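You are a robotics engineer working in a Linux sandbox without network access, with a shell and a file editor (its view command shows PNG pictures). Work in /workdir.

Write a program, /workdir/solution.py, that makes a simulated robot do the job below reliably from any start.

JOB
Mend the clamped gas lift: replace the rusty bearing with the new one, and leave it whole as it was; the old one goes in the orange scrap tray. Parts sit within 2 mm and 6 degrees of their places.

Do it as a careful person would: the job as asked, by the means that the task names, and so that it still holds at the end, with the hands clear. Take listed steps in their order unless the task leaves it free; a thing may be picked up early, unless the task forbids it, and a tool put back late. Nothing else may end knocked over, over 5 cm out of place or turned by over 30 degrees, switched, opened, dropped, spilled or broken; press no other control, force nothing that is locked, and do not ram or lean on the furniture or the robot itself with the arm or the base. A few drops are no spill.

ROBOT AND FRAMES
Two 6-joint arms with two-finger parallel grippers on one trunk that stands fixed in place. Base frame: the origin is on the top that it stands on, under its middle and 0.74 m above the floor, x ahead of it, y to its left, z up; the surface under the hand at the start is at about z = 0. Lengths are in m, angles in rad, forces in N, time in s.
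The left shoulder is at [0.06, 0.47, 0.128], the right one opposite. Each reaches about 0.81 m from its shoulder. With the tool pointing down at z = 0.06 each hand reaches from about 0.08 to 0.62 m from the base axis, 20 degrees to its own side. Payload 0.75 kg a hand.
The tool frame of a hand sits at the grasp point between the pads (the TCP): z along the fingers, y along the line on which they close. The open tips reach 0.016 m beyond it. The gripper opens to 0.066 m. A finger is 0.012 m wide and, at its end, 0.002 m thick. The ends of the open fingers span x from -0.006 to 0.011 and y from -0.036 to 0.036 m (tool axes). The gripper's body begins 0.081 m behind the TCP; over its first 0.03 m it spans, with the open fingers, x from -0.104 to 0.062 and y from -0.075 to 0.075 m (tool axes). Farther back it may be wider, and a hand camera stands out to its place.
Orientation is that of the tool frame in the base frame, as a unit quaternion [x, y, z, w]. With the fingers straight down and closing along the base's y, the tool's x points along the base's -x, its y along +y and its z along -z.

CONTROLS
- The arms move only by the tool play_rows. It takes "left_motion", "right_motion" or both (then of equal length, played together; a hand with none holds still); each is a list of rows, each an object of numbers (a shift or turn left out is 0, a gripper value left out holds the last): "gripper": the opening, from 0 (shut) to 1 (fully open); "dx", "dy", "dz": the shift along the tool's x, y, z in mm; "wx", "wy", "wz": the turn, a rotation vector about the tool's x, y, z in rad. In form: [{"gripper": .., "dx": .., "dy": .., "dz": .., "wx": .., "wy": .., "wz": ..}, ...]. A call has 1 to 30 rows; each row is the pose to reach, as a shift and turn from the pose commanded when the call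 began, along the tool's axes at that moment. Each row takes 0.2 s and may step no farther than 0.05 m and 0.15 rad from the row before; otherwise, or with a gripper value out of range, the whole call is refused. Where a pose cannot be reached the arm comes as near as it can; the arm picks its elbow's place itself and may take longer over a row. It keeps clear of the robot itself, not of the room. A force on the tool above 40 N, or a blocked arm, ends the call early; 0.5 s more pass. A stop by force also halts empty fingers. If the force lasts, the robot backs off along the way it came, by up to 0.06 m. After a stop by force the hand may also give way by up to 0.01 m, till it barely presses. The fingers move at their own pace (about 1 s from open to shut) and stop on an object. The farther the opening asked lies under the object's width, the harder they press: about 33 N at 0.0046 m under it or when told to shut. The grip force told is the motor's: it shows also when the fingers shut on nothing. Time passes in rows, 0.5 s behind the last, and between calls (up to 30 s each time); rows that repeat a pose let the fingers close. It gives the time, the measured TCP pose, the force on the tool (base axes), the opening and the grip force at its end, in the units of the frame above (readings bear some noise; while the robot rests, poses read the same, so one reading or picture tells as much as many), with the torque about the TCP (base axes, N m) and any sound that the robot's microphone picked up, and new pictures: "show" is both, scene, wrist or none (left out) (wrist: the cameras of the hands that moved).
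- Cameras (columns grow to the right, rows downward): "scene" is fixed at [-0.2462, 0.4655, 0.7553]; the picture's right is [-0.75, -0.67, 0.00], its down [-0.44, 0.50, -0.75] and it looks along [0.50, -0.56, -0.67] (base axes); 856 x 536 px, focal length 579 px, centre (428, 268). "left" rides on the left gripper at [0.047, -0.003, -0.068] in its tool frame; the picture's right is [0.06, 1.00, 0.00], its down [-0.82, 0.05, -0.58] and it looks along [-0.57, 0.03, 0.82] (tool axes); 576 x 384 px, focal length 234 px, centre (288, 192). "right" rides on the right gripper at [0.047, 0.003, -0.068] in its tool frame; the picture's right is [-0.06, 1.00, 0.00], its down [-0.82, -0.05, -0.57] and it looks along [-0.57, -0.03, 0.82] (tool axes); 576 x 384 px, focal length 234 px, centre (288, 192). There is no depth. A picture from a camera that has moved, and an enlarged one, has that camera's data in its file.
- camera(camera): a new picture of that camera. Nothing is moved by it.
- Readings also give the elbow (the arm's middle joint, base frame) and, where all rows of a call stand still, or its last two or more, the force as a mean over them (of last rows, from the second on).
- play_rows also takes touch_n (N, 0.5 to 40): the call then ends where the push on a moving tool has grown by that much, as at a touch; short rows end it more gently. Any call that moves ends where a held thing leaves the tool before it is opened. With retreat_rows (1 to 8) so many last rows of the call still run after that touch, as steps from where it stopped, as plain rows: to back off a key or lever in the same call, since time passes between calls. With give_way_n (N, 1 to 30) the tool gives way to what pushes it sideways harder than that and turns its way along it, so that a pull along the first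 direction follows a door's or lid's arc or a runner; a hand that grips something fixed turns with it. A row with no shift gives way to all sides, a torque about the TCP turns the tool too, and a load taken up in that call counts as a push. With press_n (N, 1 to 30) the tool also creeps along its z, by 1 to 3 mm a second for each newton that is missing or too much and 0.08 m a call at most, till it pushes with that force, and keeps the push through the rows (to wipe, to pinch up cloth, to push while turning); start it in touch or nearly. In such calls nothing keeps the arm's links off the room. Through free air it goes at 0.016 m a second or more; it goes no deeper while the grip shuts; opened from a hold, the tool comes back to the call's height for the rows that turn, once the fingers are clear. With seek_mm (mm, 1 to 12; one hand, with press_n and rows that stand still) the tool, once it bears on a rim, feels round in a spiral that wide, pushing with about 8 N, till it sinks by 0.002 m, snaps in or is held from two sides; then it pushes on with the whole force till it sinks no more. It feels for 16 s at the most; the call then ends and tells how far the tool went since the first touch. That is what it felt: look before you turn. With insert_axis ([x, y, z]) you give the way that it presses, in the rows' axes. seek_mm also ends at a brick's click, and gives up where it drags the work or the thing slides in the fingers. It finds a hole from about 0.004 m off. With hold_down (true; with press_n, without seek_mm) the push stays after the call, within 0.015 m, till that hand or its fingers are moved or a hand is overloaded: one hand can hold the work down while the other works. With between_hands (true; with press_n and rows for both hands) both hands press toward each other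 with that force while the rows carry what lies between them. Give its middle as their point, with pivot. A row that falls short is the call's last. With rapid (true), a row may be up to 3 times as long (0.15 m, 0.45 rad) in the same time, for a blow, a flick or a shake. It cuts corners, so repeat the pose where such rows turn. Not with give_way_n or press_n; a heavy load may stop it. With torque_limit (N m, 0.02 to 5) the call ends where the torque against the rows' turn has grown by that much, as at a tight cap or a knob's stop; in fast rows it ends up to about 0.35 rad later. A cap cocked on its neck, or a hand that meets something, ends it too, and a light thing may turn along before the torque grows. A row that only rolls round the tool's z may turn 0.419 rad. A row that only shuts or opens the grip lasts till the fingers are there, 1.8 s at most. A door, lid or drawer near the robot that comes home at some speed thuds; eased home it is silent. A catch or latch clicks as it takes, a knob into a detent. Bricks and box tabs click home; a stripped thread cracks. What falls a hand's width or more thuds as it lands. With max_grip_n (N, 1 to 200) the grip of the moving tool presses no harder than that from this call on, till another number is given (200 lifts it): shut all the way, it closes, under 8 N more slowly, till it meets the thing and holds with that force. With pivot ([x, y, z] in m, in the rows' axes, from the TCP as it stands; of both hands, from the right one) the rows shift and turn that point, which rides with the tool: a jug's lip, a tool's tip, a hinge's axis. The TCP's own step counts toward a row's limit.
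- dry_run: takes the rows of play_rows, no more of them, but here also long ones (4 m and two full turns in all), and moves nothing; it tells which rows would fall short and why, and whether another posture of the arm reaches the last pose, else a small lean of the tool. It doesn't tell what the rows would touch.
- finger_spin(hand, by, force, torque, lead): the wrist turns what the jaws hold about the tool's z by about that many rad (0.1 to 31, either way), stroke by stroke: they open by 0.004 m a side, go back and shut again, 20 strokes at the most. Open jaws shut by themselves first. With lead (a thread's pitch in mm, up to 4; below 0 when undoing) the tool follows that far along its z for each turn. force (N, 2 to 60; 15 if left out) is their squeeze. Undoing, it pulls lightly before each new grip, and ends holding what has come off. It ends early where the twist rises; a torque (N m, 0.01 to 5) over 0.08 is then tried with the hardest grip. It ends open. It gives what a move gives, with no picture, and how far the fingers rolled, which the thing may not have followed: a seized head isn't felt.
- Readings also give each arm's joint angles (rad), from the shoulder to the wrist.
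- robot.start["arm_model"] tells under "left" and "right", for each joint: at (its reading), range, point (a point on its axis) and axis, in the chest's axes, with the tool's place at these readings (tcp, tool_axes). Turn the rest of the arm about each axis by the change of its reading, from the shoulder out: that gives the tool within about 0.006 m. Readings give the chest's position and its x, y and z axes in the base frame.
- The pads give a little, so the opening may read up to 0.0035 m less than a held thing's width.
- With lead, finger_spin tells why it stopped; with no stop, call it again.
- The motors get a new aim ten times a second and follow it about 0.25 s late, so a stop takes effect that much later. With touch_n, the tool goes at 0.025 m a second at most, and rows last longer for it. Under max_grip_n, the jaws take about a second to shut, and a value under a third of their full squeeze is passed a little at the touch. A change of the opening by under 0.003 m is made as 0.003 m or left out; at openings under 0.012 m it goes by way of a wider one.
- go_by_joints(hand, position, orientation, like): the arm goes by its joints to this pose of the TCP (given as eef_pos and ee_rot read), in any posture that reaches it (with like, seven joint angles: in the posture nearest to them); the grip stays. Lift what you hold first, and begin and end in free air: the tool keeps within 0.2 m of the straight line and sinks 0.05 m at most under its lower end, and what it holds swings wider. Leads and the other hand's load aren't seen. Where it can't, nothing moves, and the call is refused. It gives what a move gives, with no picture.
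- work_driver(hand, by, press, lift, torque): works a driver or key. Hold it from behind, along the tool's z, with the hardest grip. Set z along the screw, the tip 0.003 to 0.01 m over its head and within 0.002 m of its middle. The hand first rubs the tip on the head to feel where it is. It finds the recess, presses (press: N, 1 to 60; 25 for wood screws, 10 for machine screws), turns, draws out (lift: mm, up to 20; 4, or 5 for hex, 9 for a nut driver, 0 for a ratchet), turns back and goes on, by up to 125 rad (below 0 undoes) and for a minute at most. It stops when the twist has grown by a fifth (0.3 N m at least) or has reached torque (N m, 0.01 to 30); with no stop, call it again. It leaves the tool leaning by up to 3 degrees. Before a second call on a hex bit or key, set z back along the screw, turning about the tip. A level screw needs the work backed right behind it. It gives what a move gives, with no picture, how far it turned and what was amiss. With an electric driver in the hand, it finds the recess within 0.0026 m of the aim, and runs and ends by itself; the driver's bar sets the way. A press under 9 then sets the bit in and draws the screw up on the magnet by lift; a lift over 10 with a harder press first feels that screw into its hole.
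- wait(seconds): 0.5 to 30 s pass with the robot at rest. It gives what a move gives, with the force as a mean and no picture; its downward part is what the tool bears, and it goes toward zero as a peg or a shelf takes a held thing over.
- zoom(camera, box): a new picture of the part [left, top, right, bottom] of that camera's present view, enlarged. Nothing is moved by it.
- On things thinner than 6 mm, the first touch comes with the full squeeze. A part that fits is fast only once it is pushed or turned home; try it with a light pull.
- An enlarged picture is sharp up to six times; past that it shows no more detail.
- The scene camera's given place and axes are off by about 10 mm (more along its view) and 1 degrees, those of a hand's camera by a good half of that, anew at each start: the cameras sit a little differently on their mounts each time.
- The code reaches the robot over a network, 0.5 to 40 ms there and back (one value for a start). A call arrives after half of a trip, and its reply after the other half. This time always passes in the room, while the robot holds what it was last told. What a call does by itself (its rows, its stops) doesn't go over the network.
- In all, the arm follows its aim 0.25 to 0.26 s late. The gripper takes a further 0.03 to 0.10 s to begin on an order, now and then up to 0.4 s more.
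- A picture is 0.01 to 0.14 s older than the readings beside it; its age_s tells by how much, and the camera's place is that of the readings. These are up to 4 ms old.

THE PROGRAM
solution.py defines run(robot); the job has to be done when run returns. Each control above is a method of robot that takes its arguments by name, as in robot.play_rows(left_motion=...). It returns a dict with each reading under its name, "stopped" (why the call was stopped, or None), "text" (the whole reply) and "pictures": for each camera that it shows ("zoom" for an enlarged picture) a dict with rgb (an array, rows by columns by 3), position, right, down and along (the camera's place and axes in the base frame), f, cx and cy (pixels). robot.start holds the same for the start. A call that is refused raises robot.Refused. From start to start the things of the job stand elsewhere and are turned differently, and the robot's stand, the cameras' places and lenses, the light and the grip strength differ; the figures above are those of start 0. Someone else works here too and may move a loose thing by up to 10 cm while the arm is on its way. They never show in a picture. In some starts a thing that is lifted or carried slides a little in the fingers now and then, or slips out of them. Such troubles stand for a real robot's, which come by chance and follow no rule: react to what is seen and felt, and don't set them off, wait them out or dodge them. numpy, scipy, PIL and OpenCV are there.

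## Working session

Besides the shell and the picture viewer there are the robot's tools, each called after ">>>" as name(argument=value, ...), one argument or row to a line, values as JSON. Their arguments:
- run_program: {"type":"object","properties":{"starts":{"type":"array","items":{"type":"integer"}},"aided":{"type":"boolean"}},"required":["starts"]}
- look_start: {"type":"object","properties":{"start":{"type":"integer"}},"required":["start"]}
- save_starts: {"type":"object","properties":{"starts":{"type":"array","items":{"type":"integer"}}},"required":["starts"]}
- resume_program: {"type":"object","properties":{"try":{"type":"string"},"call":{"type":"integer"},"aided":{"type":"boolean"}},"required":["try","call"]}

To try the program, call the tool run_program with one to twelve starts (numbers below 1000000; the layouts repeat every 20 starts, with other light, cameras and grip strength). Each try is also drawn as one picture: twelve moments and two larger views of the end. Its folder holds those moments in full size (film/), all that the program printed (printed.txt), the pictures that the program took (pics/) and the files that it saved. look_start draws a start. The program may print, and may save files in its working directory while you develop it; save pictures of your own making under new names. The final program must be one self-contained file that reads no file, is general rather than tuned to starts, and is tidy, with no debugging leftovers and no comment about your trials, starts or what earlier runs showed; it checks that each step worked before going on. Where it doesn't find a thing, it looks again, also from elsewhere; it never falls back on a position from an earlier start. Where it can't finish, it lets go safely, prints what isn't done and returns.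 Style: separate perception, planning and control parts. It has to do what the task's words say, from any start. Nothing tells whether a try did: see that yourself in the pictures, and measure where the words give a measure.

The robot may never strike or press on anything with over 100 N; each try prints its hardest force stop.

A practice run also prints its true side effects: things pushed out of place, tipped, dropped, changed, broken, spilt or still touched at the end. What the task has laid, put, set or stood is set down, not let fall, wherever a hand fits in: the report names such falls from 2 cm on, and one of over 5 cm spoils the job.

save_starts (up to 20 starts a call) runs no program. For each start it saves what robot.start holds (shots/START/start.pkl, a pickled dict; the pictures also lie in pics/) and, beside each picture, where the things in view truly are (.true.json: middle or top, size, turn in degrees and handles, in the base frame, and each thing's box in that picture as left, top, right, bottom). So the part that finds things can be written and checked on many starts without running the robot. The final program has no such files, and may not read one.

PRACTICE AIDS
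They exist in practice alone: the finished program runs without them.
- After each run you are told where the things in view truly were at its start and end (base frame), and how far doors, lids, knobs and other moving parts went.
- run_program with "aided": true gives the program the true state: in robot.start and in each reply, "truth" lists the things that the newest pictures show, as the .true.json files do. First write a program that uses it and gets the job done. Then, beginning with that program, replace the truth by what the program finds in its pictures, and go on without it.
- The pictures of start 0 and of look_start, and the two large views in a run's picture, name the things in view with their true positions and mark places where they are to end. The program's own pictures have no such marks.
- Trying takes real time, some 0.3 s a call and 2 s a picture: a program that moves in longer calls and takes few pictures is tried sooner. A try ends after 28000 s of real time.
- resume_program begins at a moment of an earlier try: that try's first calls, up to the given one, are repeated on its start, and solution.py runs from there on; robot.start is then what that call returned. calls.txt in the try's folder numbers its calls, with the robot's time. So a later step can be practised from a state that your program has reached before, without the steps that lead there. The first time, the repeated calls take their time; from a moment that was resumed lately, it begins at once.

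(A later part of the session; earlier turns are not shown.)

```bash
cd /workdir && cat src/20_see*
```

```text
# ---------------------------------------------------------------------------------------------------------
# Perception
# ---------------------------------------------------------------------------------------------------------

WORK_MIDDLE, WORK_REACH = np.array([0.3, 0.0, 0.0]), 0.45

Sighting = namedtuple("Sighting", "place axes share")


class View:
    """A picture, with the place and the axes of its camera in the base frame."""

    def __init__(self, picture, gains=None):
        self.rgb = np.asarray(picture["rgb"], np.float32)[..., :3]
        self.focal = float(picture["f"])
        self.middle = np.array([picture["cx"], picture["cy"]], float)
        self.position = np.array(picture["position"], float)
        self.axes = Rotation.from_matrix(
            np.column_stack([picture["right"], picture["down"], picture["along"]])).as_matrix()
        self.gains = self.balance() if gains is None else gains

    def project(self, points):
        local = (np.asarray(points) - self.position) @ self.axes
        return self.middle + self.focal * local[..., :2] / np.maximum(local[..., 2:], 1e-4)

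    def on_level(self, points, z):
        """Where the lines of sight to some points meet the height z."""
        rays = points - self.position
        return self.position + rays * (z - self.position[2]) / rays[..., 2:]

    def shows(self, points, margin=2):
        pixels = self.project(points)
        size = np.array(self.rgb.shape[1::-1])
        return np.all((pixels > margin) & (pixels < size - margin), axis=-1)

    def pixel_size(self, point):
        return float((np.asarray(point) - self.position) @ self.axes[:, 2]) / self.focal

    def sample(self, points, blur=0.0):
        """The colours at a two-dimensional array of points."""
        image = cv2.GaussianBlur(self.rgb, (0, 0), blur) if blur > 0.3 else self.rgb
        pixels = (self.project(points) - 0.5).astype(np.float32)
        return cv2.remap(image, pixels[..., 0], pixels[..., 1], cv2.INTER_LINEAR,
                         borderMode=cv2.BORDER_REPLICATE)

    def balance(self):
        """The gains that give the table, the bluest of the bright surfaces, its own colour."""
        colours = self.rgb[::4, ::4].reshape(-1, 3) + 1
        bright = colours[colours[:, 2] > 0.6 * np.percentile(colours[:, 2], 90)]
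        blue = bright[:, 1:].mean(1) / bright[:, 0]
        table = bright[blue > np.percentile(blue, 97) - 0.07]
        return (TABLE_COLOUR / np.median(table, axis=0)).astype(np.float32)

    def painted(self, points, paint):
        """Which of a two-dimensional array of points show a paint."""
        tones = cv2.cvtColor(self.sample(points, 0.7) * self.gains, cv2.COLOR_RGB2HSV)
        tones[..., 0] = (tones[..., 0] + 60) % 360 - 60
        low, high = np.array(PAINTS[paint]).T
        return np.all((tones >= low) & (tones <= high), axis=-1) & self.shows(points)


class Outline:
    """Points along an edge, each with the edge's direction and its outward normal."""

    def __init__(self, points, tangents, normals):
        self.points, self.tangents, self.normals = points, tangents, normals

    @staticmethod
    def circle(radius, count=96):
        angles = (np.arange(count) + 0.5) * 2 * np.pi / count
        normals = np.column_stack([np.cos(angles), np.sin(angles), 0 * angles])
        return Outline(radius * normals, np.cross(UP, normals), normals)

    @staticmethod
    def circles(rims):
        return Outline.join([Outline.circle(radius).placed(-below * UP) for radius, below in rims])

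    @staticmethod
    def line(start, end, normal, count):
        points = np.linspace(start, end, count)
        return Outline(points, np.tile(unit(points[-1] - points[0]), (count, 1)),
                       np.tile(np.asarray(normal, float), (count, 1)))

    @staticmethod
    def rectangle(size, corner=4 * MM):
        sides = []
        for across, along in ((0, 1), (1, 0)):
            reach = np.eye(3)[along] * (size[along] / 2 - corner)
            for normal in (np.eye(3)[across], -np.eye(3)[across]):
                middle = normal * size[across] / 2
                sides.append(Outline.line(middle - reach, middle + reach, normal, int(size[along] / (3 * MM))))
        return Outline.join(sides)

    @staticmethod
    def flank(radius, length):
        """A cylinder along z, as it is seen from the side of its x."""
        angles = np.linspace(-0.9, 0.9, 20)
        arc = np.column_stack([np.cos(angles), np.sin(angles), 0 * angles])
        edges = []
        for sign in (-1, 1):
            side = np.array([0, sign, 0])
            edges.append(Outline.line(radius * side - 0.38 * length * UP, radius * side + 0.38 * length * UP, side,
                                      int(16 * length / radius)))
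            edges.append(Outline(radius * arc + sign * length / 2 * UP, np.cross(UP, arc), 0 * arc + sign * UP))
        return Outline.join(edges)

    @staticmethod
    def join(outlines):
        return Outline(*(np.concatenate([getattr(o, name) for o in outlines])
                         for name in ("points", "tangents", "normals")))

    def placed(self, position, axes=np.eye(3)):
        return Outline(position + self.points @ axes.T, self.tangents @ axes.T, self.normals @ axes.T)


def level_grid(middle, half, step):
    offsets = np.arange(-int(half / step), int(half / step) + 1) * step
    x, y = np.meshgrid(offsets, offsets)
    return middle + np.stack([x, y, 0 * x], -1)


def edge_field(view, grid, step, paint=None):
    """How edge-like each grid point is, as the cosine and sine of twice the edge's direction; and its paint."""
    pixel = view.pixel_size(grid[len(grid) // 2, len(grid) // 2])
    image = np.sqrt(view.sample(grid, max(0.8, 0.7 * step / pixel)) + 10)
    dx = cv2.Sobel(image, cv2.CV_32F, 1, 0) / 8
    dy = cv2.Sobel(image, cv2.CV_32F, 0, 1) / 8
    field = np.stack([(dx * dx - dy * dy).sum(-1), 2 * (dx * dy).sum(-1)], -1)
    strength = np.linalg.norm(field, axis=-1, keepdims=True)
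    floor = max(12 * np.percentile(strength, 35), 0.004)
    gain = np.sqrt(strength) / (np.sqrt(strength) + np.sqrt(floor)) / (strength + floor)
    painted = view.painted(grid, paint) if paint else np.zeros(grid.shape[:2])
    return np.dstack([field * gain * view.shows(grid)[..., None], painted]).astype(np.float32)


def edge_scores(field, points, normals, step):
    """How well a field agrees with a level outline that has its paint inside, for its middle at each grid point."""
    half = int(1.03 * np.abs(points[:, :2]).max() / step) + 1
    kernel = np.zeros((2 * half + 1, 2 * half + 1, 3), np.float32)
    nx, ny = normals[:, :2].T
    edge = np.column_stack([nx * nx - ny * ny, 2 * nx * ny, 0 * nx])
    for scale, weights in ((1, edge), (0.97, 0.6 * UP), (1.03, -0.6 * UP)):
        columns, rows = np.round(scale * points[:, :2] / step).astype(int).T + half
        np.add.at(kernel, (rows, columns), weights / len(nx))
    return np.pad(cv2.matchTemplate(field, kernel, cv2.TM_CCORR), half)


def match_outline(view, outline, guess, search, depth, turns, step, paint=None):
    """The place near guess, and the one of some turns, at which an outline agrees best with the picture."""
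    shapes = [view.on_level(outline.placed(guess, axes).points, guess[2]) - guess for axes in turns]
    size = apart(shapes, np.zeros(3)).max()
    count = int(size * depth / (view.position[2] - guess[2]) / step + 0.7)
    grid = level_grid(guess, 1.04 * (size + count * step) + search + 3 * step, step)
    field, near = edge_field(view, grid, step, paint), apart(grid, guess) <= search + step
    best = (-1.0, guess, turns[0])
    for axes, points in zip(turns, shapes):
        for scale in 1 + step / size * np.arange(-count, count + 1):
            scores = edge_scores(field, scale * points, outline.normals @ axes.T, step) * near
            if scores.max() > best[0]:
                seen = grid[np.unravel_index(scores.argmax(), scores.shape)]
                best = (scores.max(), view.position + (seen - view.position) / scale, axes)
    return best[1:]


def trace_edges(view, outline, reach, darker_inside):
    """Looks for the edge near each point of an outline.

    Gives which points have one, and for each the normal of the plane through the camera and that
    edge, and the shift along this normal that brings the point into the plane."""
    step = 0.4 * view.pixel_size(outline.points.mean(0))
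    across = np.arange(-int(reach / step) - 10, int(reach / step) + 11) * step
    lines = outline.points[:, None] + across[:, None] * outline.normals[:, None]
    colours = sum(view.sample(lines + k * step * outline.tangents[:, None]) for k in (-6, -3, 0, 3, 6)) / 5
    slope = ndimage.gaussian_filter1d(colours, 2.5, axis=1, order=1)[:, 9:-9]
    slope = slope.mean(-1) if darker_inside else np.linalg.norm(slope, axis=-1)
    peak = slope[:, 1:-1].argmax(1) + 1
    before, top, after = (slope[np.arange(len(peak)), peak + k] for k in (-1, 0, 1))
    found = (top > 0.5) & (top > before) & (top >= after) & view.shows(outline.points)
    fine = 0.5 * (before - after) / np.minimum(before - 2 * top + after, -1e-6)
    edges = outline.points + (across[9:-9][peak] + step * np.clip(fine, -1, 1))[:, None] * outline.normals
    planes = unit(np.cross(edges - view.position, outline.tangents))
    return found, planes, ((view.position - outline.points) * planes).sum(1)


def robust_solve(rows, values, noise, prior):
    """Solves rows @ x = values, discounting outliers; prior is the expected size of each x."""
    weights = np.ones(len(values))
    for spread in (8, 4, 2, 1, 1, 1):
        normal = rows.T @ (rows * weights[:, None]) + np.diag((noise / np.asarray(prior)) ** 2)
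        x = np.linalg.solve(normal, rows.T @ (weights * values))
        weights = 1 / (1 + ((rows @ x - values) / (spread * noise)) ** 2) ** 2
    return x


def fit_outline(view, outline, place, axes, reaches, shift, tilt, darker_inside=False, layers=1):
    """Moves an outline onto its edges, by about shift and tilt at most; tells the share of it that lies on one.

    Of an outline in several layers, such as the rims of a chamfer, any layer counts."""
    start, start_axes = place, axes
    prior = np.concatenate([np.broadcast_to(shift, 3), np.broadcast_to(tilt, 3)])
    noise = 0.7 * view.pixel_size(outline.placed(place, axes).points.mean(0))
    change = np.zeros(6)
    for reach in reaches:
        placed = outline.placed(place, axes)
        found, planes, gaps = trace_edges(view, placed, reach, darker_inside)
        rows = np.hstack([planes, np.cross(placed.points - place, planes)])
        change = robust_solve(rows[found], (gaps + rows @ change)[found], noise, prior)
        place, axes = start + change[:3], turn(change[3:]) @ start_axes
    found, _, gaps = trace_edges(view, outline.placed(place, axes), reaches[-1], darker_inside)
    on_edge = found & (np.abs(gaps) < 1.5 * noise + 0.1 * MM)
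    return Sighting(place, axes, float(on_edge.reshape(layers, -1).any(0).mean()))


UPRIGHT = [np.eye(3)]
LEANING = [turn(np.radians(tilt) * heading(azimuth)) for tilt in (22, 31, 40, 50, 60)
           for azimuth in np.radians(range(0, 360, 20))]
LYING = [turn(np.pi / 2 * heading(azimuth)) for azimuth in np.radians(range(0, 180, 3))]
UPTURNED = turn([np.pi, 0, 0])


def tilt_of(axes):
    return np.arccos(np.clip(axes[2, 2], -1, 1))


def is_lying(axes):
    return abs(axes[2, 2]) < 0.1


def is_leaning(axes):
    return 0.1 <= abs(axes[2, 2]) < np.cos(np.radians(12))


def is_toppled(axes):
    """Whether a part lies on its side or stands on its head."""
    return axes[2, 2] < 0.1


def paint_share(view, paint, outlines):
    return view.painted(np.array([outline.points for outline in outlines]), paint).mean()


def rings(sighting, inner, outer):
    return [Outline.circle(radius, 24).placed(sighting.place, sighting.axes) for radius in np.linspace(inner, outer, 5)]


def find_face(view, part, guess, search, depth, turns):
    """A part's upper face: it has the part's paint, and a clear rim or another paint round it. Or None."""
    outline, radius = Outline.circles(part.rims), part.rims[0, 0]
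    step = max(1.3 * view.pixel_size(guess), 0.16 * MM)
    top, axes = match_outline(view, outline, guess, search, depth, turns, step, part.paint)
    seen = fit_outline(view, outline, top, axes, (2 * step, 1.5 * step, 1.5 * step), (MM, MM, 0.3 * depth),
                       1e-6 if turns is UPRIGHT else 0.1, layers=len(part.rims))
    inside = paint_share(view, part.paint, rings(seen, 0.5 * radius, 0.92 * radius))
    outside = paint_share(view, part.paint, rings(seen, 1.15 * part.radius, 1.4 * part.radius))
    if part is STEEL:  # its grey is much like the table's
        least_paint, least_rim = 0.8, 0.6 if turns is UPRIGHT else 0.8
    else:
        least_paint, least_rim = 0.35, 0.7 if outside > 0.5 * inside else 0.58
    if inside < least_paint or seen.share < least_rim:
        return None
    middle, border = (view.sample(np.array([ring.points for ring in rings(seen, a * radius, b * radius)])).mean() + 15
                      for a, b in ((0.25, 0.4), (0.82, 0.92)))
    return seen._replace(axes=UPTURNED) if part.hollow and middle < 0.7 * border else seen


def find_flank(view, part, guess, search, depth, turns):
    """The highest point over the middle of a part that lies on its side. Or None."""
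    middle = guess - part.radius * UP
    sides = [(axes[:, 2], unit(np.cross(axes[:, 2], view.position - middle))) for axes in turns]
    turns = [np.column_stack([np.cross(side, axis), side, axis]) for axis, side in sides]
    outline = Outline.flank(part.radius, part.height)
    step = max(1.3 * view.pixel_size(middle), part.height / 80, 0.16 * MM)
    middle, axes = match_outline(view, outline, middle, search, depth, turns, step, part.paint)
    seen = fit_outline(view, outline, middle, axes, (3 * step, 2 * step, 1.5 * step), (MM, MM, 0.3 * depth),
                       (1e-6, 1e-6, 0.1))
    inner = Outline.flank(0.7 * part.radius, 0.6 * part.height).placed(seen.place, seen.axes)
    if seen.share < 0.6 or paint_share(view, part.paint, [inner]) < 0.5:
        return None
    return seen._replace(place=seen.place + part.radius * UP)


def find_part(view, part, guess, search, depth, turns=UPRIGHT):
    """A part's top within search of guess and within depth of its height, turned in about one of these ways."""
    return (find_flank if is_lying(turns[0]) else find_face)(view, part, guess, search, depth, turns)


def shows_washer_under(view, top):
    """Whether the thrust washer hangs under the cushion ring: its rim then shows round part of the ring's."""
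    middles = level_grid(top - RING.height * UP, 1.3 * MM, 0.15 * MM).reshape(-1, 1, 3)
    inside, outside = (middles + Outline.circle(STEEL.radius + shift).points for shift in (-0.2 * MM, 0.25 * MM))
    clear = apart(view.on_level(inside, top[2]), top) > RING.radius + 0.25 * MM
    edge = np.linalg.norm(view.sample(inside) - view.sample(outside), axis=-1) > 25
    return np.mean(clear & edge & view.painted(inside, STEEL.paint), axis=1).max() > 0.45


def find_rectangle(view, guess, size, search, yaws):
    """The middle and the axes of a nearly level rectangle near guess."""
    outline = Outline.rectangle(size)
    middle, axes = match_outline(view, outline, guess, search, 8 * MM, [turn(yaw * UP) for yaw in yaws], 1.5 * MM)
    return fit_outline(view, outline, middle, axes, (5 * MM, 3 * MM, 2 * MM, 1.5 * MM, 1.2 * MM), 0.01, 0.05)


def find_patch(view, paint, near, within, area, gap=0.0):
    """The patch of a paint, at the height of near, that comes closest to an area; None if none is like it.

    Pieces within gap of each other are one. Its axes follow its longer side; its share tells how close it comes."""
    step = np.sqrt(area) / 30
    grid = level_grid(near, within, step)
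    mask = cv2.morphologyEx(view.painted(grid, paint).astype(np.uint8), cv2.MORPH_OPEN, np.ones((3, 3)))
    mask = cv2.morphologyEx(mask, cv2.MORPH_CLOSE, np.ones((5 + 2 * int(gap / step / 2),) * 2))
    patches = []
    for contour in cv2.findContours(mask, cv2.RETR_EXTERNAL, cv2.CHAIN_APPROX_NONE)[0]:
        ratio = max(cv2.contourArea(cv2.convexHull(contour)), 1) * step ** 2 / area
        middle, (length, width), yaw = cv2.minAreaRect(contour)
        patches.append(Sighting(grid[0, 0] + step * np.append(middle, 0),
                                turn(np.radians(yaw + 90 * (width > length)) * UP), min(ratio, 1 / ratio)))
    return max((patch for patch in patches if patch.share > 0.45), key=lambda patch: patch.share, default=None)


def find_board(view, near=WORK_MIDDLE, within=WORK_REACH):
    return find_patch(view, "wood", at_height(near, BOARD_HEIGHT), within, np.prod(BOARD_SIZE))


def find_tray(view, near=WORK_MIDDLE, within=WORK_REACH, gap=0.0):
    return find_patch(view, "orange", at_height(near, 0.8 * TRAY_HEIGHT), within, np.prod(TRAY_SIZE), gap)


def find_lift(view):
    """The tip of the whole lift's rod, from the red cap on the black tube; None if the view doesn't show them."""
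    grid = level_grid(WORK_MIDDLE + ROD_HEIGHT * UP, WORK_REACH, 3 * MM)
    across = 0.7 * TUBE.radius * unit(np.cross(grid - view.position + 1e-6, UP))
    tube = np.mean([view.painted(grid - below * UP + side * across, TUBE.paint)
                    for below in (0.03, 0.06, 0.09, 0.12) for side in (-1, 1)], axis=0)
    scores = ndimage.uniform_filter(view.painted(grid, CAP.paint) * tube, 6)
    best = np.unravel_index(scores.argmax(), scores.shape)
    return Sighting(grid[best], np.eye(3), scores[best]) if scores[best] > 0.35 else None


def spot_part(view, part, near, within):
    """The places in a wide view where a part may be, the likeliest and nearest first."""
    step = max(view.pixel_size(near), MM)
    grid = level_grid(near, within + 1.1 * part.radius, step)
    rim = Outline.circle(part.rims[-1, 0])
    edges = edge_scores(edge_field(view, grid, step), rim.points, rim.normals, step)
    paint = ndimage.uniform_filter(view.painted(grid, part.paint).astype(float), int(1.6 * part.radius / step))
    scores = (edges + 0.1) * (paint + 0.05) * (paint > 0.15)
    peaks = (scores == ndimage.maximum_filter(scores, int(2 * part.radius / step))) & (scores > 0.045)
    places = grid[peaks]
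    return places[np.argsort(apart(places, near) - 0.3 * scores[peaks])][:6]


def map_table(views, step=5 * MM):
    """A grid over the table with a mask of where it is bare, and points on the leaflet, which leans away."""
    grid = level_grid(WORK_MIDDLE, 0.7, step)
    bare = np.any([view.painted(grid, "table") for view in views], axis=0)
    paper = np.any([view.painted(grid, "paper") for view in views], axis=0) & ~bare & (grid[..., 0] > 0.2)
    paper = ndimage.binary_opening(ndimage.binary_closing(paper, np.ones((3, 3))), np.ones((4, 4)))
    sheet = grid + np.minimum(2.5 * step * paper.cumsum(1), LEAFLET_HEIGHT)[..., None] * UP
    return (grid, ndimage.median_filter(bare, 3)), sheet[::3, ::3][paper[::3, ::3]]


FINGER_CORNER = np.array([-5 * MM, 0.0, 16 * MM])
FINGER_TIP_WIDTH = 10 * MM
PAD_THICKNESS = 0.5 * MM
FINGER_UNDERSIDE = unit(np.array([-0.165, 0.0, -1.0]))


def finger_outline(opening):
    """The tip edge and the lower edge of both pads, in the tool frame."""
    edges = []
    for side in (-1, 1):
        corner = FINGER_CORNER + [0, side * (opening / 2 + PAD_THICKNESS), 0]
        tip = np.array([FINGER_TIP_WIDTH, 0, 0])
        edges.append(Outline.line(corner + 0.1 * tip, corner + 0.9 * tip, [0, -side, 0], 20))
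        edges.append(Outline.line(corner + 2 * MM * FINGER_UNDERSIDE, corner + 26 * MM * FINGER_UNDERSIDE,
                                  [0, -side, 0], 24))
    return Outline.join(edges)


def find_fingers(view, tcp, axes, opening):
    """The tool's place and axes as the picture shows them."""
    fingers = finger_outline(opening)
    outline = fingers.placed(tcp, axes)
    steps = np.arange(-20, 21, 1.6) * MM
    shifts = np.stack(np.meshgrid(steps, steps, steps), -1).reshape(-1, 3) @ view.axes.T
    points, normals = outline.points[::3], outline.normals[::3]
    inside, outside = (view.sample(shifts[:, None] + points + k * 1.2 * MM * normals, 2).mean(-1) for k in (-1, 1))
    contrast = np.clip((outside - inside) / (outside + inside + 1), 0, 0.4).mean(1)
    return fit_outline(view, fingers, tcp + shifts[contrast.argmax()], axes,
                       (2.5 * MM, 1.5 * MM, MM, 0.6 * MM), 0.02, 0.003, darker_inside=True)
```

```bash
cd /workdir && cat src/30_plan.py src/40_arm.py
```

```text
# ---------------------------------------------------------------------------------------------------------
# Planning
# ---------------------------------------------------------------------------------------------------------

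PITCH = np.radians(30)        # of the fingers from the upright
FAR_PITCH = np.radians(40)    # the left hand's at the lift, which is near the end of its reach
BACK_PITCH = np.radians(-35)  # with which a toppled part is set down; the tube needs more
TUBE_PITCH = np.radians(-50)
LEAST_SWING = np.radians(20)  # between hand and arm, seen from above: the wrist's roll ends short of none
CRUISE = 0.25                 # the height at which hands and loads pass over the lift
TUCK = 0.3                    # the distance from the shoulder at which a hand swings round it
NEAREST_BERTH = 0.28          # from the shoulder
REACH = 0.58                  # from the shoulder
FULL_OPENING = 66 * MM


def ahead(axes):
    """The level direction in which the fingers lean."""
    return unit(np.cross(UP, axes[:, 1]))


def pitch_of(axes):
    return np.arctan2(axes[:, 2] @ ahead(axes), -axes[2, 2])


def tool_axes(azimuth, pitch=PITCH):
    """Fingers pointing down and leaning toward azimuth, the camera on top."""
    z = np.sin(pitch) * heading(azimuth) - np.cos(pitch) * UP
    x = np.cos(pitch) * heading(azimuth) + np.sin(pitch) * UP
    return np.column_stack([x, np.cross(z, x), z])


class Chain:
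    """The kinematics of one arm, from the model that the robot tells."""

    def __init__(self, side, model, chest):
        self.side = side
        self.used = [i for i, axis in enumerate(model["axis"]) if np.linalg.norm(axis) > 0.5]
        self.at = np.array(model["at"])[self.used]
        self.limits = np.array(model["range"])[self.used]
        self.points = np.array(model["point"])[self.used] + chest
        self.directions = unit(np.array(model["axis"])[self.used])
        self.tcp = np.array(model["tcp"]) + chest
        self.axes = Rotation.from_matrix(np.array(model["tool_axes"]).T).as_matrix()
        self.shoulder = self.points[0]
        self.inward = -np.sign(self.shoulder[1])

    def forward(self, angles):
        """The TCP, the tool's axes, the Jacobian and the joints' places."""
        rotation, shift, points, directions = np.eye(3), np.zeros(3), [], []
        for point, direction, angle in zip(self.points, self.directions, angles - self.at):
            points.append(rotation @ point + shift)
            directions.append(rotation @ direction)
            step = turn(direction * angle)
            shift = shift + rotation @ (point - step @ point)
            rotation = rotation @ step
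        tcp = rotation @ self.tcp + shift
        points, directions = np.array(points), np.array(directions)
        return tcp, rotation @ self.axes, np.vstack([np.cross(directions, tcp - points).T, directions.T]), points

    def inverse(self, tcp, axes, seed):
        """The joint angles near seed for a pose, and by how much they miss it."""
        angles, weights = np.array(seed, float), np.array([1, 1, 1, 0.2, 0.2, 0.2])
        for _ in range(60):
            now, now_axes, jacobian, _ = self.forward(angles)
            miss = weights * np.concatenate([tcp - now, turn_of(axes @ now_axes.T)])
            if np.linalg.norm(miss) < 2e-6:
                break
            jacobian = jacobian * weights[:, None]
            step = np.linalg.solve(jacobian.T @ jacobian + 1e-5 * np.eye(6), jacobian.T @ miss)
            angles = np.clip(angles + step * min(1, 0.3 / np.abs(step).max()), *self.limits.T)
        return angles, float(np.linalg.norm(miss))

    def azimuth(self, point):
        return float(np.arctan2(point[1] - self.shoulder[1], point[0] - self.shoulder[0]))

    def swing(self, point, axes):
        """The angle from the arm to the hand, seen from above."""
        return wrap(self.azimuth(self.shoulder + ahead(axes)) - self.azimuth(point))

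    def stance(self, point, pitch=PITCH):
        """The usual axes of the tool at a point."""
        return tool_axes(self.azimuth(point) + self.inward * LEAST_SWING, pitch)

    def rod_stance(self, tip):
        return self.stance(tip, FAR_PITCH if self.side == "left" else PITCH)

    def polar(self, point, axes):
        return np.array([apart(point, self.shoulder), self.azimuth(point), point[2], self.swing(point, axes),
                         pitch_of(axes)])

    def pose(self, distance, azimuth, z, swing, pitch=PITCH):
        return at_height(self.shoulder + distance * heading(azimuth), z), tool_axes(azimuth + swing, pitch)

    def tucked(self, azimuth, z=CRUISE):
        """A pose with the arm drawn in, turned by azimuth from straight ahead toward the other arm."""
        return self.pose(TUCK, self.inward * azimuth, z, self.inward * LEAST_SWING)

    def posture(self, tcp, axes):
        """The joint angles for a pose with the elbow up and the wrist bent down, and by how much they miss it."""
        swing = self.inward * self.swing(tcp, axes)
        seed = [self.inward * self.azimuth(tcp), 0.2, 1.2, 0.2 * np.sign(swing), 1.1, wrap(np.pi - swing)]
        return self.inverse(tcp, axes, seed)

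    def reaches(self, point, axes):
        """Whether a pose lies well within the joints' ranges and away from the stretched wrist."""
        angles, miss = self.posture(point - axes @ FINGER_CORNER, axes)
        return miss < 1e-4 and np.abs(self.limits.T - angles).min() > 0.04 and angles[4] > 0.2

    def slack(self, angles):
        """How far each joint sags behind its command, and how far friction holds it back."""
        joints = self.forward(angles)[3]
        shoulder = 0.0015 + 0.084 * apart(joints[4], joints[0]) ** 2
        return (np.array([0, -shoulder, -0.008, 0.0023 * np.sign(angles[3]), -0.0015, 0]),
                np.array([0.0022, 0.0035 + 0.52 * shoulder, 0.0088, 0.0035, 0.0045, 0.002]))

    def route(self, start, goal):
        """Poses from one polar pose to another: up first, and round the shoulder with the arm drawn in."""
        corners = [start, np.array([*start[:2], goal[2], *start[3:]])]
        if abs(goal[1] - start[1]) > 0.5:
            corners += [np.array([TUCK, end[1], goal[2], end[3], PITCH]) for end in (start, goal)]
        corners.append(goal)
        poses = []
        for a, b in zip(corners, corners[1:]):
            change = b - a
            length = np.linalg.norm(change[:3] * [1, max(a[0], b[0]), 1])
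            count = int(max(length / 0.03, abs(change[1] + change[3]) / 0.12, abs(change[4]) / 0.06)) + 1
            poses += [self.pose(*(a + change * k / count)) for k in range(1, count + 1)]
        return poses


class Lean:
    """How far a tool truly leans from its reading in any posture, as follows from the postures that were measured.

    The lean is taken to come from an offset in each joint and in the tool's mount, and a little from elsewhere."""

    def __init__(self, chain):
        self.chain, self.measured, self.weights = chain, [], []

    def sources(self, angles):
        _, axes, jacobian, _ = self.chain.forward(angles)
        return angles, np.hstack([jacobian[3:5], 0.5 * axes[:2]])

    @staticmethod
    def likeness(a, b):
        return a[1] @ b[1].T + 0.1 * np.exp(-2 * np.sum((a[0] - b[0]) ** 2)) * np.eye(2)

    def learn(self, angles, skew):
        self.measured = [(sources, lean) for sources, lean in self.measured
                         if np.linalg.norm(sources[0] - angles) > 0.3]
        self.measured.append((self.sources(angles), turn_of(skew)[:2]))
        sources, leans = zip(*self.measured)
        gram = np.block([[self.likeness(a, b) for b in sources] for a in sources])
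        self.weights = np.linalg.solve(gram + 0.002 * np.eye(len(gram)), np.concatenate(leans)).reshape(-1, 2)

    def skew(self, angles):
        """The rotation from the tool's axes as read to its true ones."""
        here, lean = self.sources(angles), np.zeros(3)
        for (sources, _), weight in zip(self.measured, self.weights):
            lean[:2] += self.likeness(here, sources) @ weight
        return turn(lean)


def hand_points(opening):
    """Points on the fingers, the gripper's body and the camera in the tool frame, and the room that each needs."""
    fingers = [FINGER_CORNER + [x, side * (opening / 2 + y), -back]
               for back in np.array([0, 6, 12, 20, 32, 50]) * MM for side in (-1, 1)
               for x in np.linspace(-0.165 * back, FINGER_TIP_WIDTH + 0.3 * back, 3)
               for y in (0, 2 * MM + 0.3 * back)]
    rail = [(x, y, -0.075) for x in (-0.025, 0, 0.025) for y in np.linspace(-0.075, 0.075, 9)]
    housing = [(x, y, -0.095) for x in np.linspace(-0.104, -0.04, 5) for y in np.linspace(-0.03, 0.03, 5)]
    camera = [(x, y, -0.06) for x in (0.04, 0.065) for y in (-0.025, 0, 0.025)]
    wrist = [(x, y, z) for x in (-0.04, 0.04) for y in (-0.035, 0, 0.035) for z in np.linspace(-0.25, -0.12, 5)]
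    body = rail + housing + camera + wrist
    return np.array(fingers + body), np.repeat([5 * MM, 20 * MM], [len(fingers), len(body)])


def crowding(point, axes, opening, obstacles, caution=1.0):
    """How much the obstacles (x, y, radius, top) take of the room round a hand: none at 0, all at 1."""
    points, room = hand_points(opening)
    points = point + (points - FINGER_CORNER) @ axes.T
    gaps = np.maximum(apart(points[:, None], obstacles[:, :3]) - obstacles[:, 2], points[:, 2:] - obstacles[:, 3])
    return max(0.0, 1 - (gaps / room[:, None]).min(initial=caution) / caution)


def rank_stances(chain, point, opening, obstacles, shunned, normal=UP):
    """The axes with which a hand can work at a point, the best first.

    The best ones are unlike the shunned ones, and close along the level line of a face with the given normal."""
    stances = []
    for swing in np.arange(LEAST_SWING, 2.1, np.radians(5)):
        for side in (1, -1):
            axes = tool_axes(chain.azimuth(point) + side * chain.inward * swing)
            crowd = crowding(point, axes, opening, obstacles)
            if crowd < 1.3 and chain.reaches(point, axes) and chain.reaches(at_height(point, CRUISE), axes):
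                tried = sum(axes[:, 1] @ other[:, 1] > np.cos(0.2) for other in shunned)
                slant = abs(normal @ axes[:, 1])
                stances.append((crowd + 0.15 * swing + 0.1 * (side < 0) + 0.3 * tried + 2 * slant, axes))
    return [axes for _, axes in sorted(stances, key=lambda stance: stance[0])]


class Bench:
    """What is known of the table and of the things on it."""

    def __init__(self):
        self.tips, self.levels = {}, {}  # the rod's tip and the table's height, as each side's hand measures them
        self.stack = {part: part.seat for part in COVERS + (RUSTY,)}  # what is on the rod, and how far over its tip
        self.loose = {}  # the tops of the parts that are off the rod
        self.board = self.tray = self.table = None
        self.leaflet = np.zeros((0, 3))

    def seated(self, part):
        return self.stack.get(part) == part.seat

    def note_on_rod(self, side, part, top):
        """Notes how high a part is on the rod: in its seat, unless its top is clearly seen elsewhere."""
        height = top[2] - self.tips[side][2]
        self.stack[part] = part.seat if abs(height - part.seat) < part.doubt else height
        self.loose.pop(part, None)

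    def obstacles(self, side, but=None):
        """What stands on the table, as upright cylinders: x, y, radius and top."""
        tip, level = self.tips.get(side, self.tips["left"]), self.levels.get(side, 0)
        rows = [TRUNK, (*tip[:2], 0.03 if TUBE in self.stack else 0.016, level + ROD_HEIGHT + CAP.seat),
                (*tip[:2], 0.045, level + 0.045), (*tip[:2], np.hypot(*PLATE_SIZE) / 2, level + PLATE_HEIGHT)]
        rows += [(*peg[:2], radius * MM, self.board.place[2] + top * MM) for radius, top in ((7, 12), (3, 20))
                 for peg in self.board.place + PEGS @ self.board.axes.T]
        rows += [(*top[:2], part.radius, top[2]) for part, top in self.loose.items() if part is not but]
        rows += [(*point[:2], 0.01, point[2]) for point in self.leaflet]
        if self.tray:
            rim = Outline.rectangle(TRAY_SIZE, 0).placed(self.tray.place, self.tray.axes).points[::2]
            rows += [(*point[:2], 2 * MM, level + TRAY_HEIGHT) for point in rim]
        return np.array(rows)

    def berths(self, part, chains, pitch):
        """Spots of bare table where a part can wait with room for the hands of some arms, the best first.

        The tube waits beside the lift, all else in the open before a shoulder."""
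        (grid, bare), obstacles = self.table, self.obstacles(chains[0].side, part)
        wish = chains[0].shoulder + [0.38, 0, 0]
        if len(chains) > 1 or (part is TUBE and pitch == PITCH):
            wish = self.tips["right"] - [0.1, 0.04, 0]
        room = ndimage.distance_transform_edt(np.pad(bare, 1))[1:-1, 1:-1] * apart(grid[0, 0], grid[0, 1])
        spots = grid[::2, ::2][room[::2, ::2] > (part.radius if pitch == PITCH else part.height) + 0.018]
        for chain in chains:
            spots = spots[(apart(spots, chain.shoulder) > NEAREST_BERTH) & (apart(spots, chain.shoulder) < REACH)]
        spots = spots[(apart(spots[:, None], obstacles[:, :3]) - obstacles[:, 2]).min(1) > part.radius + 0.03]
        for spot in spots[np.argsort(apart(spots, wish))]:
            point, near = spot + part.hang * UP, obstacles[apart(obstacles[:, :3], spot) < 0.3]
            if all(crowding(point, axes, part.opening, near, 1.3) == 0 and chain.reaches(point, axes)
                   for chain in chains for axes in (chain.stance(spot, each) for each in {PITCH, pitch})):
                yield at_height(spot, self.levels[chains[0].side])

    def lookout(self, chain, place):
        """The pose at the cruising height that comes nearest over a place with room for the hand."""
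        azimuth = chain.inward * np.clip(chain.inward * chain.azimuth(place), -0.8, 1.7)
        for distance in np.linspace(np.clip(apart(place, chain.shoulder), NEAREST_BERTH, REACH), NEAREST_BERTH, 10):
            pose = chain.pose(distance, azimuth, CRUISE, chain.inward * LEAST_SWING)
            if chain.reaches(*pose) and crowding(*pose, FULL_OPENING, self.obstacles(chain.side)) == 0:
                break
        return pose

    def haunts(self, chain, part):
        """The places round which an arm looks for a loose part, from where it was last outward."""
        last = self.loose[part]
        places = [chain.pose(distance, chain.inward * azimuth, 0, 0)[0] for distance, azimuth in
                  ((TUCK, -0.5), (0.5, 0), (TUCK, 0.3), (TUCK, 1), (0.5, 0.7), (0.5, 1.3), (TUCK, 1.7))]
        return [last] + sorted(places, key=lambda place: apart(place, last))


# ---------------------------------------------------------------------------------------------------------
# Control
# ---------------------------------------------------------------------------------------------------------

TOUCH_FORCE = 13  # what the joints' friction alone doesn't show
PRESS_FORCE = 28  # drives the cap home


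class Arm:
    """One arm. Its poses are those of the point between the lowest corners of the two pads."""

    def __init__(self, robot, side):
        self.robot, self.side = robot, side
        self.chain = Chain(side, robot.start["arm_model"][side], np.array(robot.start["chest position"]))
        self.lean = Lean(self.chain)
        self.bias = np.zeros(3)
        self.load, self.hang, self.width = None, 0.0, 0.0  # the held part, its reach under the pads and its width
        self.partner, self.parked = None, True
        self.gains, self.heard = None, ""
        self.take(robot.start)
        self.commanded = self.tcp, self.read_axes
        view = View(robot.start["pictures"][side])
        self.told_mount = self.read_axes.T @ (view.position - self.tcp), self.read_axes.T @ view.axes
        self.mount = self.told_mount

    def take(self, reply):
        self.tcp = np.array(reply[self.side + "_eef_pos"])
        self.read_axes = Rotation.from_quat(reply[self.side + "_ee_rot"]).as_matrix()
        self.angles = np.array(reply[self.side + "_joint angles"])[self.chain.used]
        self.opening = reply[self.side + "_grip_width"]
        self.push = reply[self.side + "_ft_force"][2]
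        self.heard += reply.get("heard") or ""

    @property
    def axes(self):
        return self.lean.skew(self.angles) @ self.read_axes

    @property
    def point(self):
        return self.tcp + self.axes @ FINGER_CORNER

    @property
    def eye(self):
        return self.tcp + self.axes @ self.mount[0]

    def look(self, middle=None, half=None):
        """A view from the hand, of everything or of what lies within half of middle, with the camera's true pose."""
        if middle is None:
            view = View(self.robot.camera(camera=self.side)["pictures"][self.side], self.gains)
        else:
            reply = self.robot.zoom(camera=self.side, box=self.box(middle, half))
            view = View(reply["pictures"]["zoom"], self.gains)
        self.read_axes = view.axes @ self.told_mount[1].T
        self.tcp = view.position - self.read_axes @ self.told_mount[0]
        view.position, view.axes = self.eye, self.axes @ self.mount[1]
        return view

    def box(self, middle, half):
        told = self.robot.start["pictures"][self.side]
        local = (self.axes.T @ (middle - self.tcp) - self.mount[0]) @ self.mount[1]
        size, depth = np.array(told["rgb"].shape[1::-1], float), max(local[2], 0.02)
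        reach = size / 2 * np.clip(2 * told["f"] * half / depth / size[1], 1 / 6, 1)
        pixel = np.clip(np.array([told["cx"], told["cy"]]) + told["f"] * local[:2] / depth, reach, size - reach)
        return np.concatenate([pixel - reach, pixel + reach]).tolist()

    def calibrate(self):
        """Measures the camera's colour cast on the table, and its place on the hand against the fingers."""
        self.gains = self.look().balance()
        view = self.look(self.point, 0.042)
        fingers = find_fingers(view, self.tcp, self.axes, self.opening)
        if fingers.share > 0.6:
            self.mount = fingers.axes.T @ (view.position - fingers.place), fingers.axes.T @ view.axes
        return fingers.share > 0.6

    def level(self, up, point):
        """Learns that what seems to be the direction up is upright; gives where a point seen just now then is."""
        change = turn(np.cross(up, UP))
        self.lean.learn(self.angles, change @ self.lean.skew(self.angles))
        return self.tcp + change @ (point - self.tcp)

    def rows(self, poses):
        tcp, axes = self.commanded
        return [dict(zip(("dx", "dy", "dz", "wx", "wy", "wz"),
                         np.concatenate([axes.T @ (p - tcp) / MM, turn_of(axes.T @ a)]).tolist())) for p, a in poses]

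    def play(self, poses, opening=None, **options):
        """Sends poses of the TCP as rows."""
        rows = self.rows(poses)
        if opening is not None:
            rows = [dict(row, gripper=float(np.clip(opening / FULL_OPENING, 0, 1))) for row in rows]
        reply = self.robot.play_rows(**{self.side + "_motion": rows}, **options)
        self.take(reply)
        self.commanded = poses[-1]
        trouble = reply["stopped"] or next((name for name in reply if "out of reach" in name), None)
        if self.load and self.opening < self.width - 7 * MM or "left the tool" in (trouble or ""):
            self.load, trouble = None, "it has slipped out of the fingers"
        if trouble:
            self.commanded = self.tcp, self.read_axes
            self.swing_to(self.point, self.axes)
            raise Mishap(trouble)

    def command(self, point, axes, angles, friction=0.0, lead=1.0):
        """The pose to ask for, so that the soft joints come to a pose; and their angles there."""
        tcp, read_axes = point - axes @ FINGER_CORNER, self.lean.skew(angles).T @ axes
        goal, _ = self.chain.inverse(tcp, read_axes, angles)
        sag, drag = self.chain.slack(goal)
        extra = self.chain.forward(goal)[2] @ (sag + lead * drag * np.clip((goal - angles) * friction, -1, 1))
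        weight = self.load.sag * UP if self.load else 0
        return (tcp + self.bias + weight + extra[:3], turn(extra[3:]) @ read_axes), goal

    def swing_to(self, point, axes):
        """Goes to a pose by the joints, through free air."""
        (tcp, read_axes), angles = self.command(point, axes, self.chain.posture(point, axes)[0])
        like = np.zeros(7)
        like[self.chain.used] = angles
        try:
            self.take(self.robot.go_by_joints(hand=self.side, position=tcp.tolist(), like=like.tolist(),
                                              orientation=Rotation.from_matrix(read_axes).as_quat().tolist()))
        except self.robot.Refused as refusal:
            raise Mishap(str(refusal)) from refusal
        self.commanded = tcp, read_axes

    def follow(self, path, opening=None, lead=1.0):
        """Goes through poses, leading each joint by its friction while it moves."""
        angles, _ = self.chain.inverse(self.tcp, self.read_axes, self.angles)
        poses = [self.commanded]
        for point, axes in path:
            pose, angles = self.command(point, axes, angles, len(path) / 0.0012, lead)
            poses += self.steps(poses[-1], pose)
        poses += [poses[-1], self.command(*path[-1], angles)[0]]
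        for first in range(1, len(poses), 30):
            self.play(poses[first:first + 30], opening)

    @staticmethod
    def steps(start, end, shift=0.045, angle=0.14):
        """Poses that lead from one pose to another in steps no longer than shift and angle."""
        rotation = turn_of(end[1] @ start[1].T)
        count = int(max(np.linalg.norm(end[0] - start[0]) / shift, np.linalg.norm(rotation) / angle)) + 1
        return [(start[0] + (end[0] - start[0]) * k, turn(rotation * k) @ start[1])
                for k in np.arange(1, count + 1) / count]

    def move(self, point, axes, step=0.025, opening=None, lead=1.0):
        """Goes straight to a pose."""
        self.follow(self.steps((self.point, self.axes), (point, axes), step, 0.1), opening, lead)

    def settle(self, point, axes, level=0.8 * MM, height=MM, step=0.015, opening=None):
        """Goes to a pose and corrects until it is within level and height of it, more gently after an overshoot."""
        lead = 1.0
        for _ in range(8):
            before = point - self.point
            self.move(point, axes, step, opening, lead)
            miss = point - self.point
            if self.push > 1.5 * TOUCH_FORCE and miss[2] < 0:
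                raise Mishap("something is in the way")
            if miss @ before < -0.5 * before @ before:
                lead *= 0.75
            else:
                self.bias += np.clip(0.7 * miss - 0.35 * np.clip(miss, -1.5 * MM, 1.5 * MM), -3 * MM, 3 * MM)
                self.bias = np.clip(self.bias, -12 * MM, 12 * MM)
            if np.hypot(*miss[:2]) < level and abs(miss[2]) < height:
                break
        if np.linalg.norm(miss) > max(4 * MM, 2 * height):
            raise Mishap("the hand doesn't get to its place")

    def sink(self, point, axes, stride, lag=4.5 * MM, force=TOUCH_FORCE):
        """Goes down to a point, stride by stride; tells whether it got there, held up by less than lag and force."""
        for z in np.append(np.arange(self.point[2] - stride, point[2] + MM, -stride), point[2]):
            self.move(at_height(point, z), axes, step=max(stride / 5, 1.5 * MM))
            if self.point[2] - z > lag + (self.load.sag if self.load else 0) or self.push > force:
                return False
            self.bias += 0.4 * np.clip(at_height(point - self.point, 0), -MM, MM)
        return True

    def can_reach(self, point, axes):
        """Whether the robot lets the hand come down to a pose, with some room to spare toward the shoulder."""
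        point = point - 0.015 * heading(self.chain.azimuth(point)) - 8 * MM * UP
        poses = [self.command(p, axes, self.chain.posture(p, axes)[0])[0] for p in (point + 0.1 * UP, point)]
        text = self.robot.dry_run(**{self.side + "_motion": self.rows(poses)})["text"]
        return "fall short" not in text or (self.must_flip(point, axes) and "another posture" in text)

    def must_flip(self, point, axes):
        return self.chain.swing(point, axes) * self.chain.swing(self.point, self.axes) < 0

    def fly(self, point, axes, opening=None):
        """Goes to the cruising height over a point."""
        height = CRUISE + (max(self.hang - 0.02, 0) if self.load else 0)
        goal = self.chain.polar(at_height(point, height), axes)
        if self.must_flip(point, axes):
            start = self.chain.polar(self.point, self.axes)
            aloft = np.array([TUCK, start[1], height, np.sign(start[3]) * LEAST_SWING, PITCH])
            self.follow(self.chain.route(start, aloft))
            self.swing_to(*self.chain.pose(*aloft[:3], -aloft[3]))
        self.follow(self.chain.route(self.chain.polar(self.point, self.axes), goal), opening)

    def park(self):
        """Withdraws to the arm's own side."""
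        if not self.parked:
            self.fly(*self.chain.tucked(0))
            self.parked = True

    def travel(self, point, axes, opening=None):
        """Goes to the cruising height over a point, once the other arm is out of the way."""
        self.partner.park()
        self.parked = False
        self.fly(point, axes, opening)

    def best_stance(self, point, opening, obstacles, shunned=(), normal=UP):
        """The axes with which the hand best works at a point; None if it can't."""
        stances = rank_stances(self.chain, point, opening, obstacles, shunned, normal)
        return next((axes for axes in stances if self.can_reach(point, axes)), None)

    def grip(self, part):
        self.play([self.commanded] * 4, 0, max_grip_n=part.squeeze)
        self.load, self.hang, self.width = part, part.hang, self.opening

    def release(self, opening):
        """Stops pushing and opens the fingers where they are."""
        self.load = None
        self.play([self.commanded] * 2, opening)
        self.move(self.point, self.axes)
```

```bash
cd /workdir && cat src/45_scout.py
```

```text
# ---------------------------------------------------------------------------------------------------------
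# Scouting
# ---------------------------------------------------------------------------------------------------------

class Scout:
    """Takes the hands' cameras to where they can find things, and notes on the bench what they show."""

    def __init__(self, robot, bench):
        self.robot, self.bench = robot, bench

    # The fixed things

    def overviews(self, arm):
        """Wide views: from the scene camera, then from a hand on its way round its shoulder."""
        yield View(self.robot.start["pictures"]["scene"])
        yield View(self.robot.camera(camera="scene")["pictures"]["scene"])
        yield from self.look_round(arm, (0.7, 1.1, 0.3))

    @staticmethod
    def look_round(arm, azimuths):
        for azimuth in azimuths:
            arm.travel(*arm.chain.tucked(azimuth))
            yield arm.look()

    def spot(self, arm, find, name):
        for view in self.overviews(arm):
            sighting = find(view)
            if sighting:
                return sighting
        raise Mishap(f"the {name} can't be found")

    @staticmethod
    def wake(arm):
        """Turns a hand into its working posture at its own side, and calibrates its camera."""
        arm.partner.park()
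        point, axes = arm.chain.tucked(0, LEAFLET_HEIGHT + 0.07)
        arm.swing_to(point, axes)
        for z in (0.12, 0.18, 0.08):
            arm.move(at_height(point, z), axes, opening=FULL_OPENING)
            if arm.calibrate():
                return
        raise Mishap(f"the {arm.side} camera doesn't show the fingers")

    def level_on_board(self, arm, axes):
        """Levels a hand, just over the board, against the board's face."""
        bench = self.bench
        yaws = turn_of(bench.board.axes)[2] + np.radians(range(-8, 9, 2))
        for _ in range(3):
            arm.move(bench.board.place + 0.08 * UP, axes, opening=FULL_OPENING)
            board = find_rectangle(arm.look(), bench.board.place, BOARD_SIZE, 0.025, yaws)
            if board.share < 0.7:
                return False
            bench.board = board._replace(place=arm.level(board.axes[:, 2], board.place))
            bench.levels[arm.side] = bench.board.place[2] - BOARD_HEIGHT
            if tilt_of(board.axes) < np.radians(1):
                return True
        return False

    def measure_board(self, arm):
        bench = self.bench
        bench.board = self.spot(arm, find_board, "peg board")
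        for _ in range(3):
            arm.travel(bench.board.place, arm.chain.stance(bench.board.place))
            bench.board = find_board(arm.look(), bench.board.place, 0.2) or bench.board
            axes = arm.best_stance(bench.board.place + 0.08 * UP, FULL_OPENING, bench.obstacles(arm.side))
            if axes is not None:
                arm.travel(bench.board.place, axes)
                if self.level_on_board(arm, axes):
                    return
        raise Mishap("the peg board can't be measured")

    def level_on_lift(self, arm, tip):
        """Levels a hand, just over the whole lift, against the line from its plate to its cap."""
        tube = self.sight(arm, TUBE, tip + TUBE.seat * UP, 5 * MM, 20 * MM)
        cap = tube and self.sight(arm, CAP, tube.place + (CAP.seat - TUBE.seat) * UP, 3 * MM, 3 * MM)
        if not cap:
            return False
        foot = cap.place - (CAP.seat + ROD_HEIGHT - PLATE_HEIGHT) * UP
        plate = find_rectangle(arm.look(foot, 0.11), foot, PLATE_SIZE, 0.035, np.radians(range(0, 180, 3)))
        if plate.share < 0.4:
            return False
        up = unit(cap.place - plate.place)
        self.bench.tips[arm.side] = arm.level(up, cap.place) - CAP.seat * UP
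        return up[2] > np.cos(np.radians(1))

    def measure_lift(self, arm, tip):
        """Finds the rod's tip under the cap, near tip, and levels the hand there."""
        axes = arm.chain.rod_stance(tip)
        back = -0.05 * ahead(axes)
        arm.travel(tip + back, axes, FULL_OPENING)
        for _ in range(7):
            patch = find_patch(arm.look(tip, 0.07), CAP.paint, tip + CAP.seat * UP, 0.07, np.pi * CAP.radius ** 2)
            if patch:
                tip = at_height(patch.place, tip[2])
            if patch and apart(tip, arm.eye) < 6 * MM:
                if self.level_on_lift(arm, tip):
                    self.bench.levels.setdefault(arm.side, self.bench.tips[arm.side][2] - ROD_HEIGHT)
                    return
                tip = self.bench.tips.get(arm.side, tip)
            arm.move(at_height(tip + (arm.point - arm.eye if patch else 2 * back), CRUISE + 0.015), axes)
        raise Mishap(f"the {arm.side} hand can't measure the lift")

    def survey(self, left, right):
        """Calibrates both hands, and finds the lift, the board, the leaflet and the bare table."""
        bench = self.bench
        self.wake(left)
        self.measure_lift(left, self.spot(left, find_lift, "lift").place)
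        views = [left.look(), *self.look_round(left, (1.1, 0.5))]
        self.wake(right)
        self.measure_board(right)
        bench.loose[NEW] = bench.board.place + NEW.height * UP
        views += self.look_round(right, (-0.2, 0.4, 1.2))
        self.measure_lift(right, bench.tips["left"])
        bench.table, bench.leaflet = map_table(views + [right.look()])

    def approach_tray(self, arm):
        """Brings a hand over the middle of the tray; gives the middle of its floor and the hand's axes there."""
        bench, level = self.bench, self.bench.levels[arm.side]
        bench.tray = bench.tray or self.spot(arm, find_tray, "scrap tray")
        arm.travel(*bench.lookout(arm.chain, bench.tray.place - 0.1 * heading(arm.chain.azimuth(bench.tray.place))))
        bench.tray = find_tray(arm.look(), bench.tray.place, 0.25, 0.06) or self.spot(arm, find_tray, "scrap tray")
        axes = arm.best_stance(at_height(bench.tray.place, level + TRAY_FLOOR), RUSTY.opening,
                               bench.obstacles(arm.side, RUSTY))
        if axes is None:
            raise Mishap("the hand doesn't fit into the tray")
        arm.travel(bench.tray.place, axes)
        for _ in range(3):
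            tray = self.look_into_tray(arm, axes)
            if tray is None or apart(tray.place, arm.point) > 0.04:
                break
            bench.tray = tray
            if apart(tray.place, arm.point) < 8 * MM:
                return at_height(tray.place, level + TRAY_FLOOR), axes
        raise Mishap("the tray isn't where it was")

    def look_into_tray(self, arm, axes):
        arm.move(at_height(self.bench.tray.place, self.bench.levels[arm.side] + 0.075), axes)
        return find_tray(arm.look(), self.bench.tray.place, 0.2, 0.06)

    # The parts

    @staticmethod
    def sight(arm, part, guess, search, depth, turns=UPRIGHT):
        """A part's top within search of guess and within depth of its height; or None."""
        size = max(part.radius, part.height / 2) if is_lying(turns[0]) else part.radius
        return find_part(arm.look(guess, size + search + 3 * MM), part, guess, search, depth, turns)

    def hover(self, arm, part, top, axes, depth, turns=UPRIGHT):
        """Brings the open fingers just over a part's top, and sights it from there."""
        arm.settle(top + 0.015 * UP, axes, 2 * MM, 3 * MM, 0.025, part.opening)
        seen = self.sight(arm, part, top, 8 * MM, depth, turns)
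        if seen is None:
            raise Mishap("it isn't where it should be")
        return seen

    def hover_on_rod(self, arm, part):
        """Hovers over the topmost part on the rod, and notes its height; gives its top."""
        tip = self.bench.tips[arm.side]
        top = self.hover(arm, part, tip + self.bench.stack[part] * UP, arm.chain.rod_stance(tip), 6 * MM).place
        self.bench.note_on_rod(arm.side, part, top)
        return top

    def look_on_rod(self, arm, part):
        """Notes whether a part is the topmost on the rod, and how high."""
        tip = self.bench.tips[arm.side]
        axes = arm.chain.rod_stance(tip)
        arm.travel(tip, axes, part.opening)
        arm.move(tip + (part.mouth + 0.015) * UP, axes)
        seen = self.sight(arm, part, tip + (part.seat + part.mouth) / 2 * UP, 8 * MM,
                          (part.mouth - part.seat) / 2 + 2 * MM)
        self.bench.stack.pop(part, None)
        if seen:
            self.bench.note_on_rod(arm.side, part, seen.place)

    def check_grip(self, arm):
        """Where the held part's top is from the pads' corners, in the tool frame."""
        seen = self.sight(arm, arm.load, arm.point + arm.load.hold * UP, 9 * MM, 5 * MM)
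        if seen is None:
            raise Mishap("it doesn't sit squarely in the fingers")
        return arm.axes.T @ (seen.place - arm.point)

    def locate(self, arm, part, near, within):
        """A loose part within some distance of near, however it lies, as the hand sees it from where it is."""
        level = self.bench.levels[arm.side]
        near = at_height(near, level + part.height)
        view = arm.look(near, within + part.radius)
        seen = []
        for guess in spot_part(view, part, near, within):
            poses = [(guess, 5 * MM, 25 * MM, turns) for turns in ([UPRIGHT] if part.hollow else [UPRIGHT, LEANING])]
            poses.append((view.on_level(guess, level + 2 * part.radius), 0.6 * part.height + 4 * MM, 15 * MM, LYING))
            for top, search, depth, turns in poses:
                found = self.sight(arm, part, top, search, depth, turns)
                if found and found.place[2] > top[2] - 0.015:
                    if found.share > 0.87:
                        return found
                    seen.append(found)
        return max(seen, key=lambda each: each.share, default=None)

    def look_over(self, arm, part, near):
        arm.travel(*self.bench.lookout(arm.chain, near), FULL_OPENING)
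        return self.locate(arm, part, near if apart(near, arm.point) < 0.15 else arm.point, 0.25)

    def search(self, arm, part):
        """Finds a loose part: where it was last, else with both hands all over the table. Or None."""
        for finder in (arm, arm.partner):
            for near in self.bench.haunts(finder.chain, part):
                seen = self.look_over(finder, part, near)
                if seen and apart(seen.place, finder.point) > 0.06:
                    seen = self.look_over(finder, part, seen.place)
                if seen:
                    self.bench.loose[part] = seen.place
                    return seen
        return None
```

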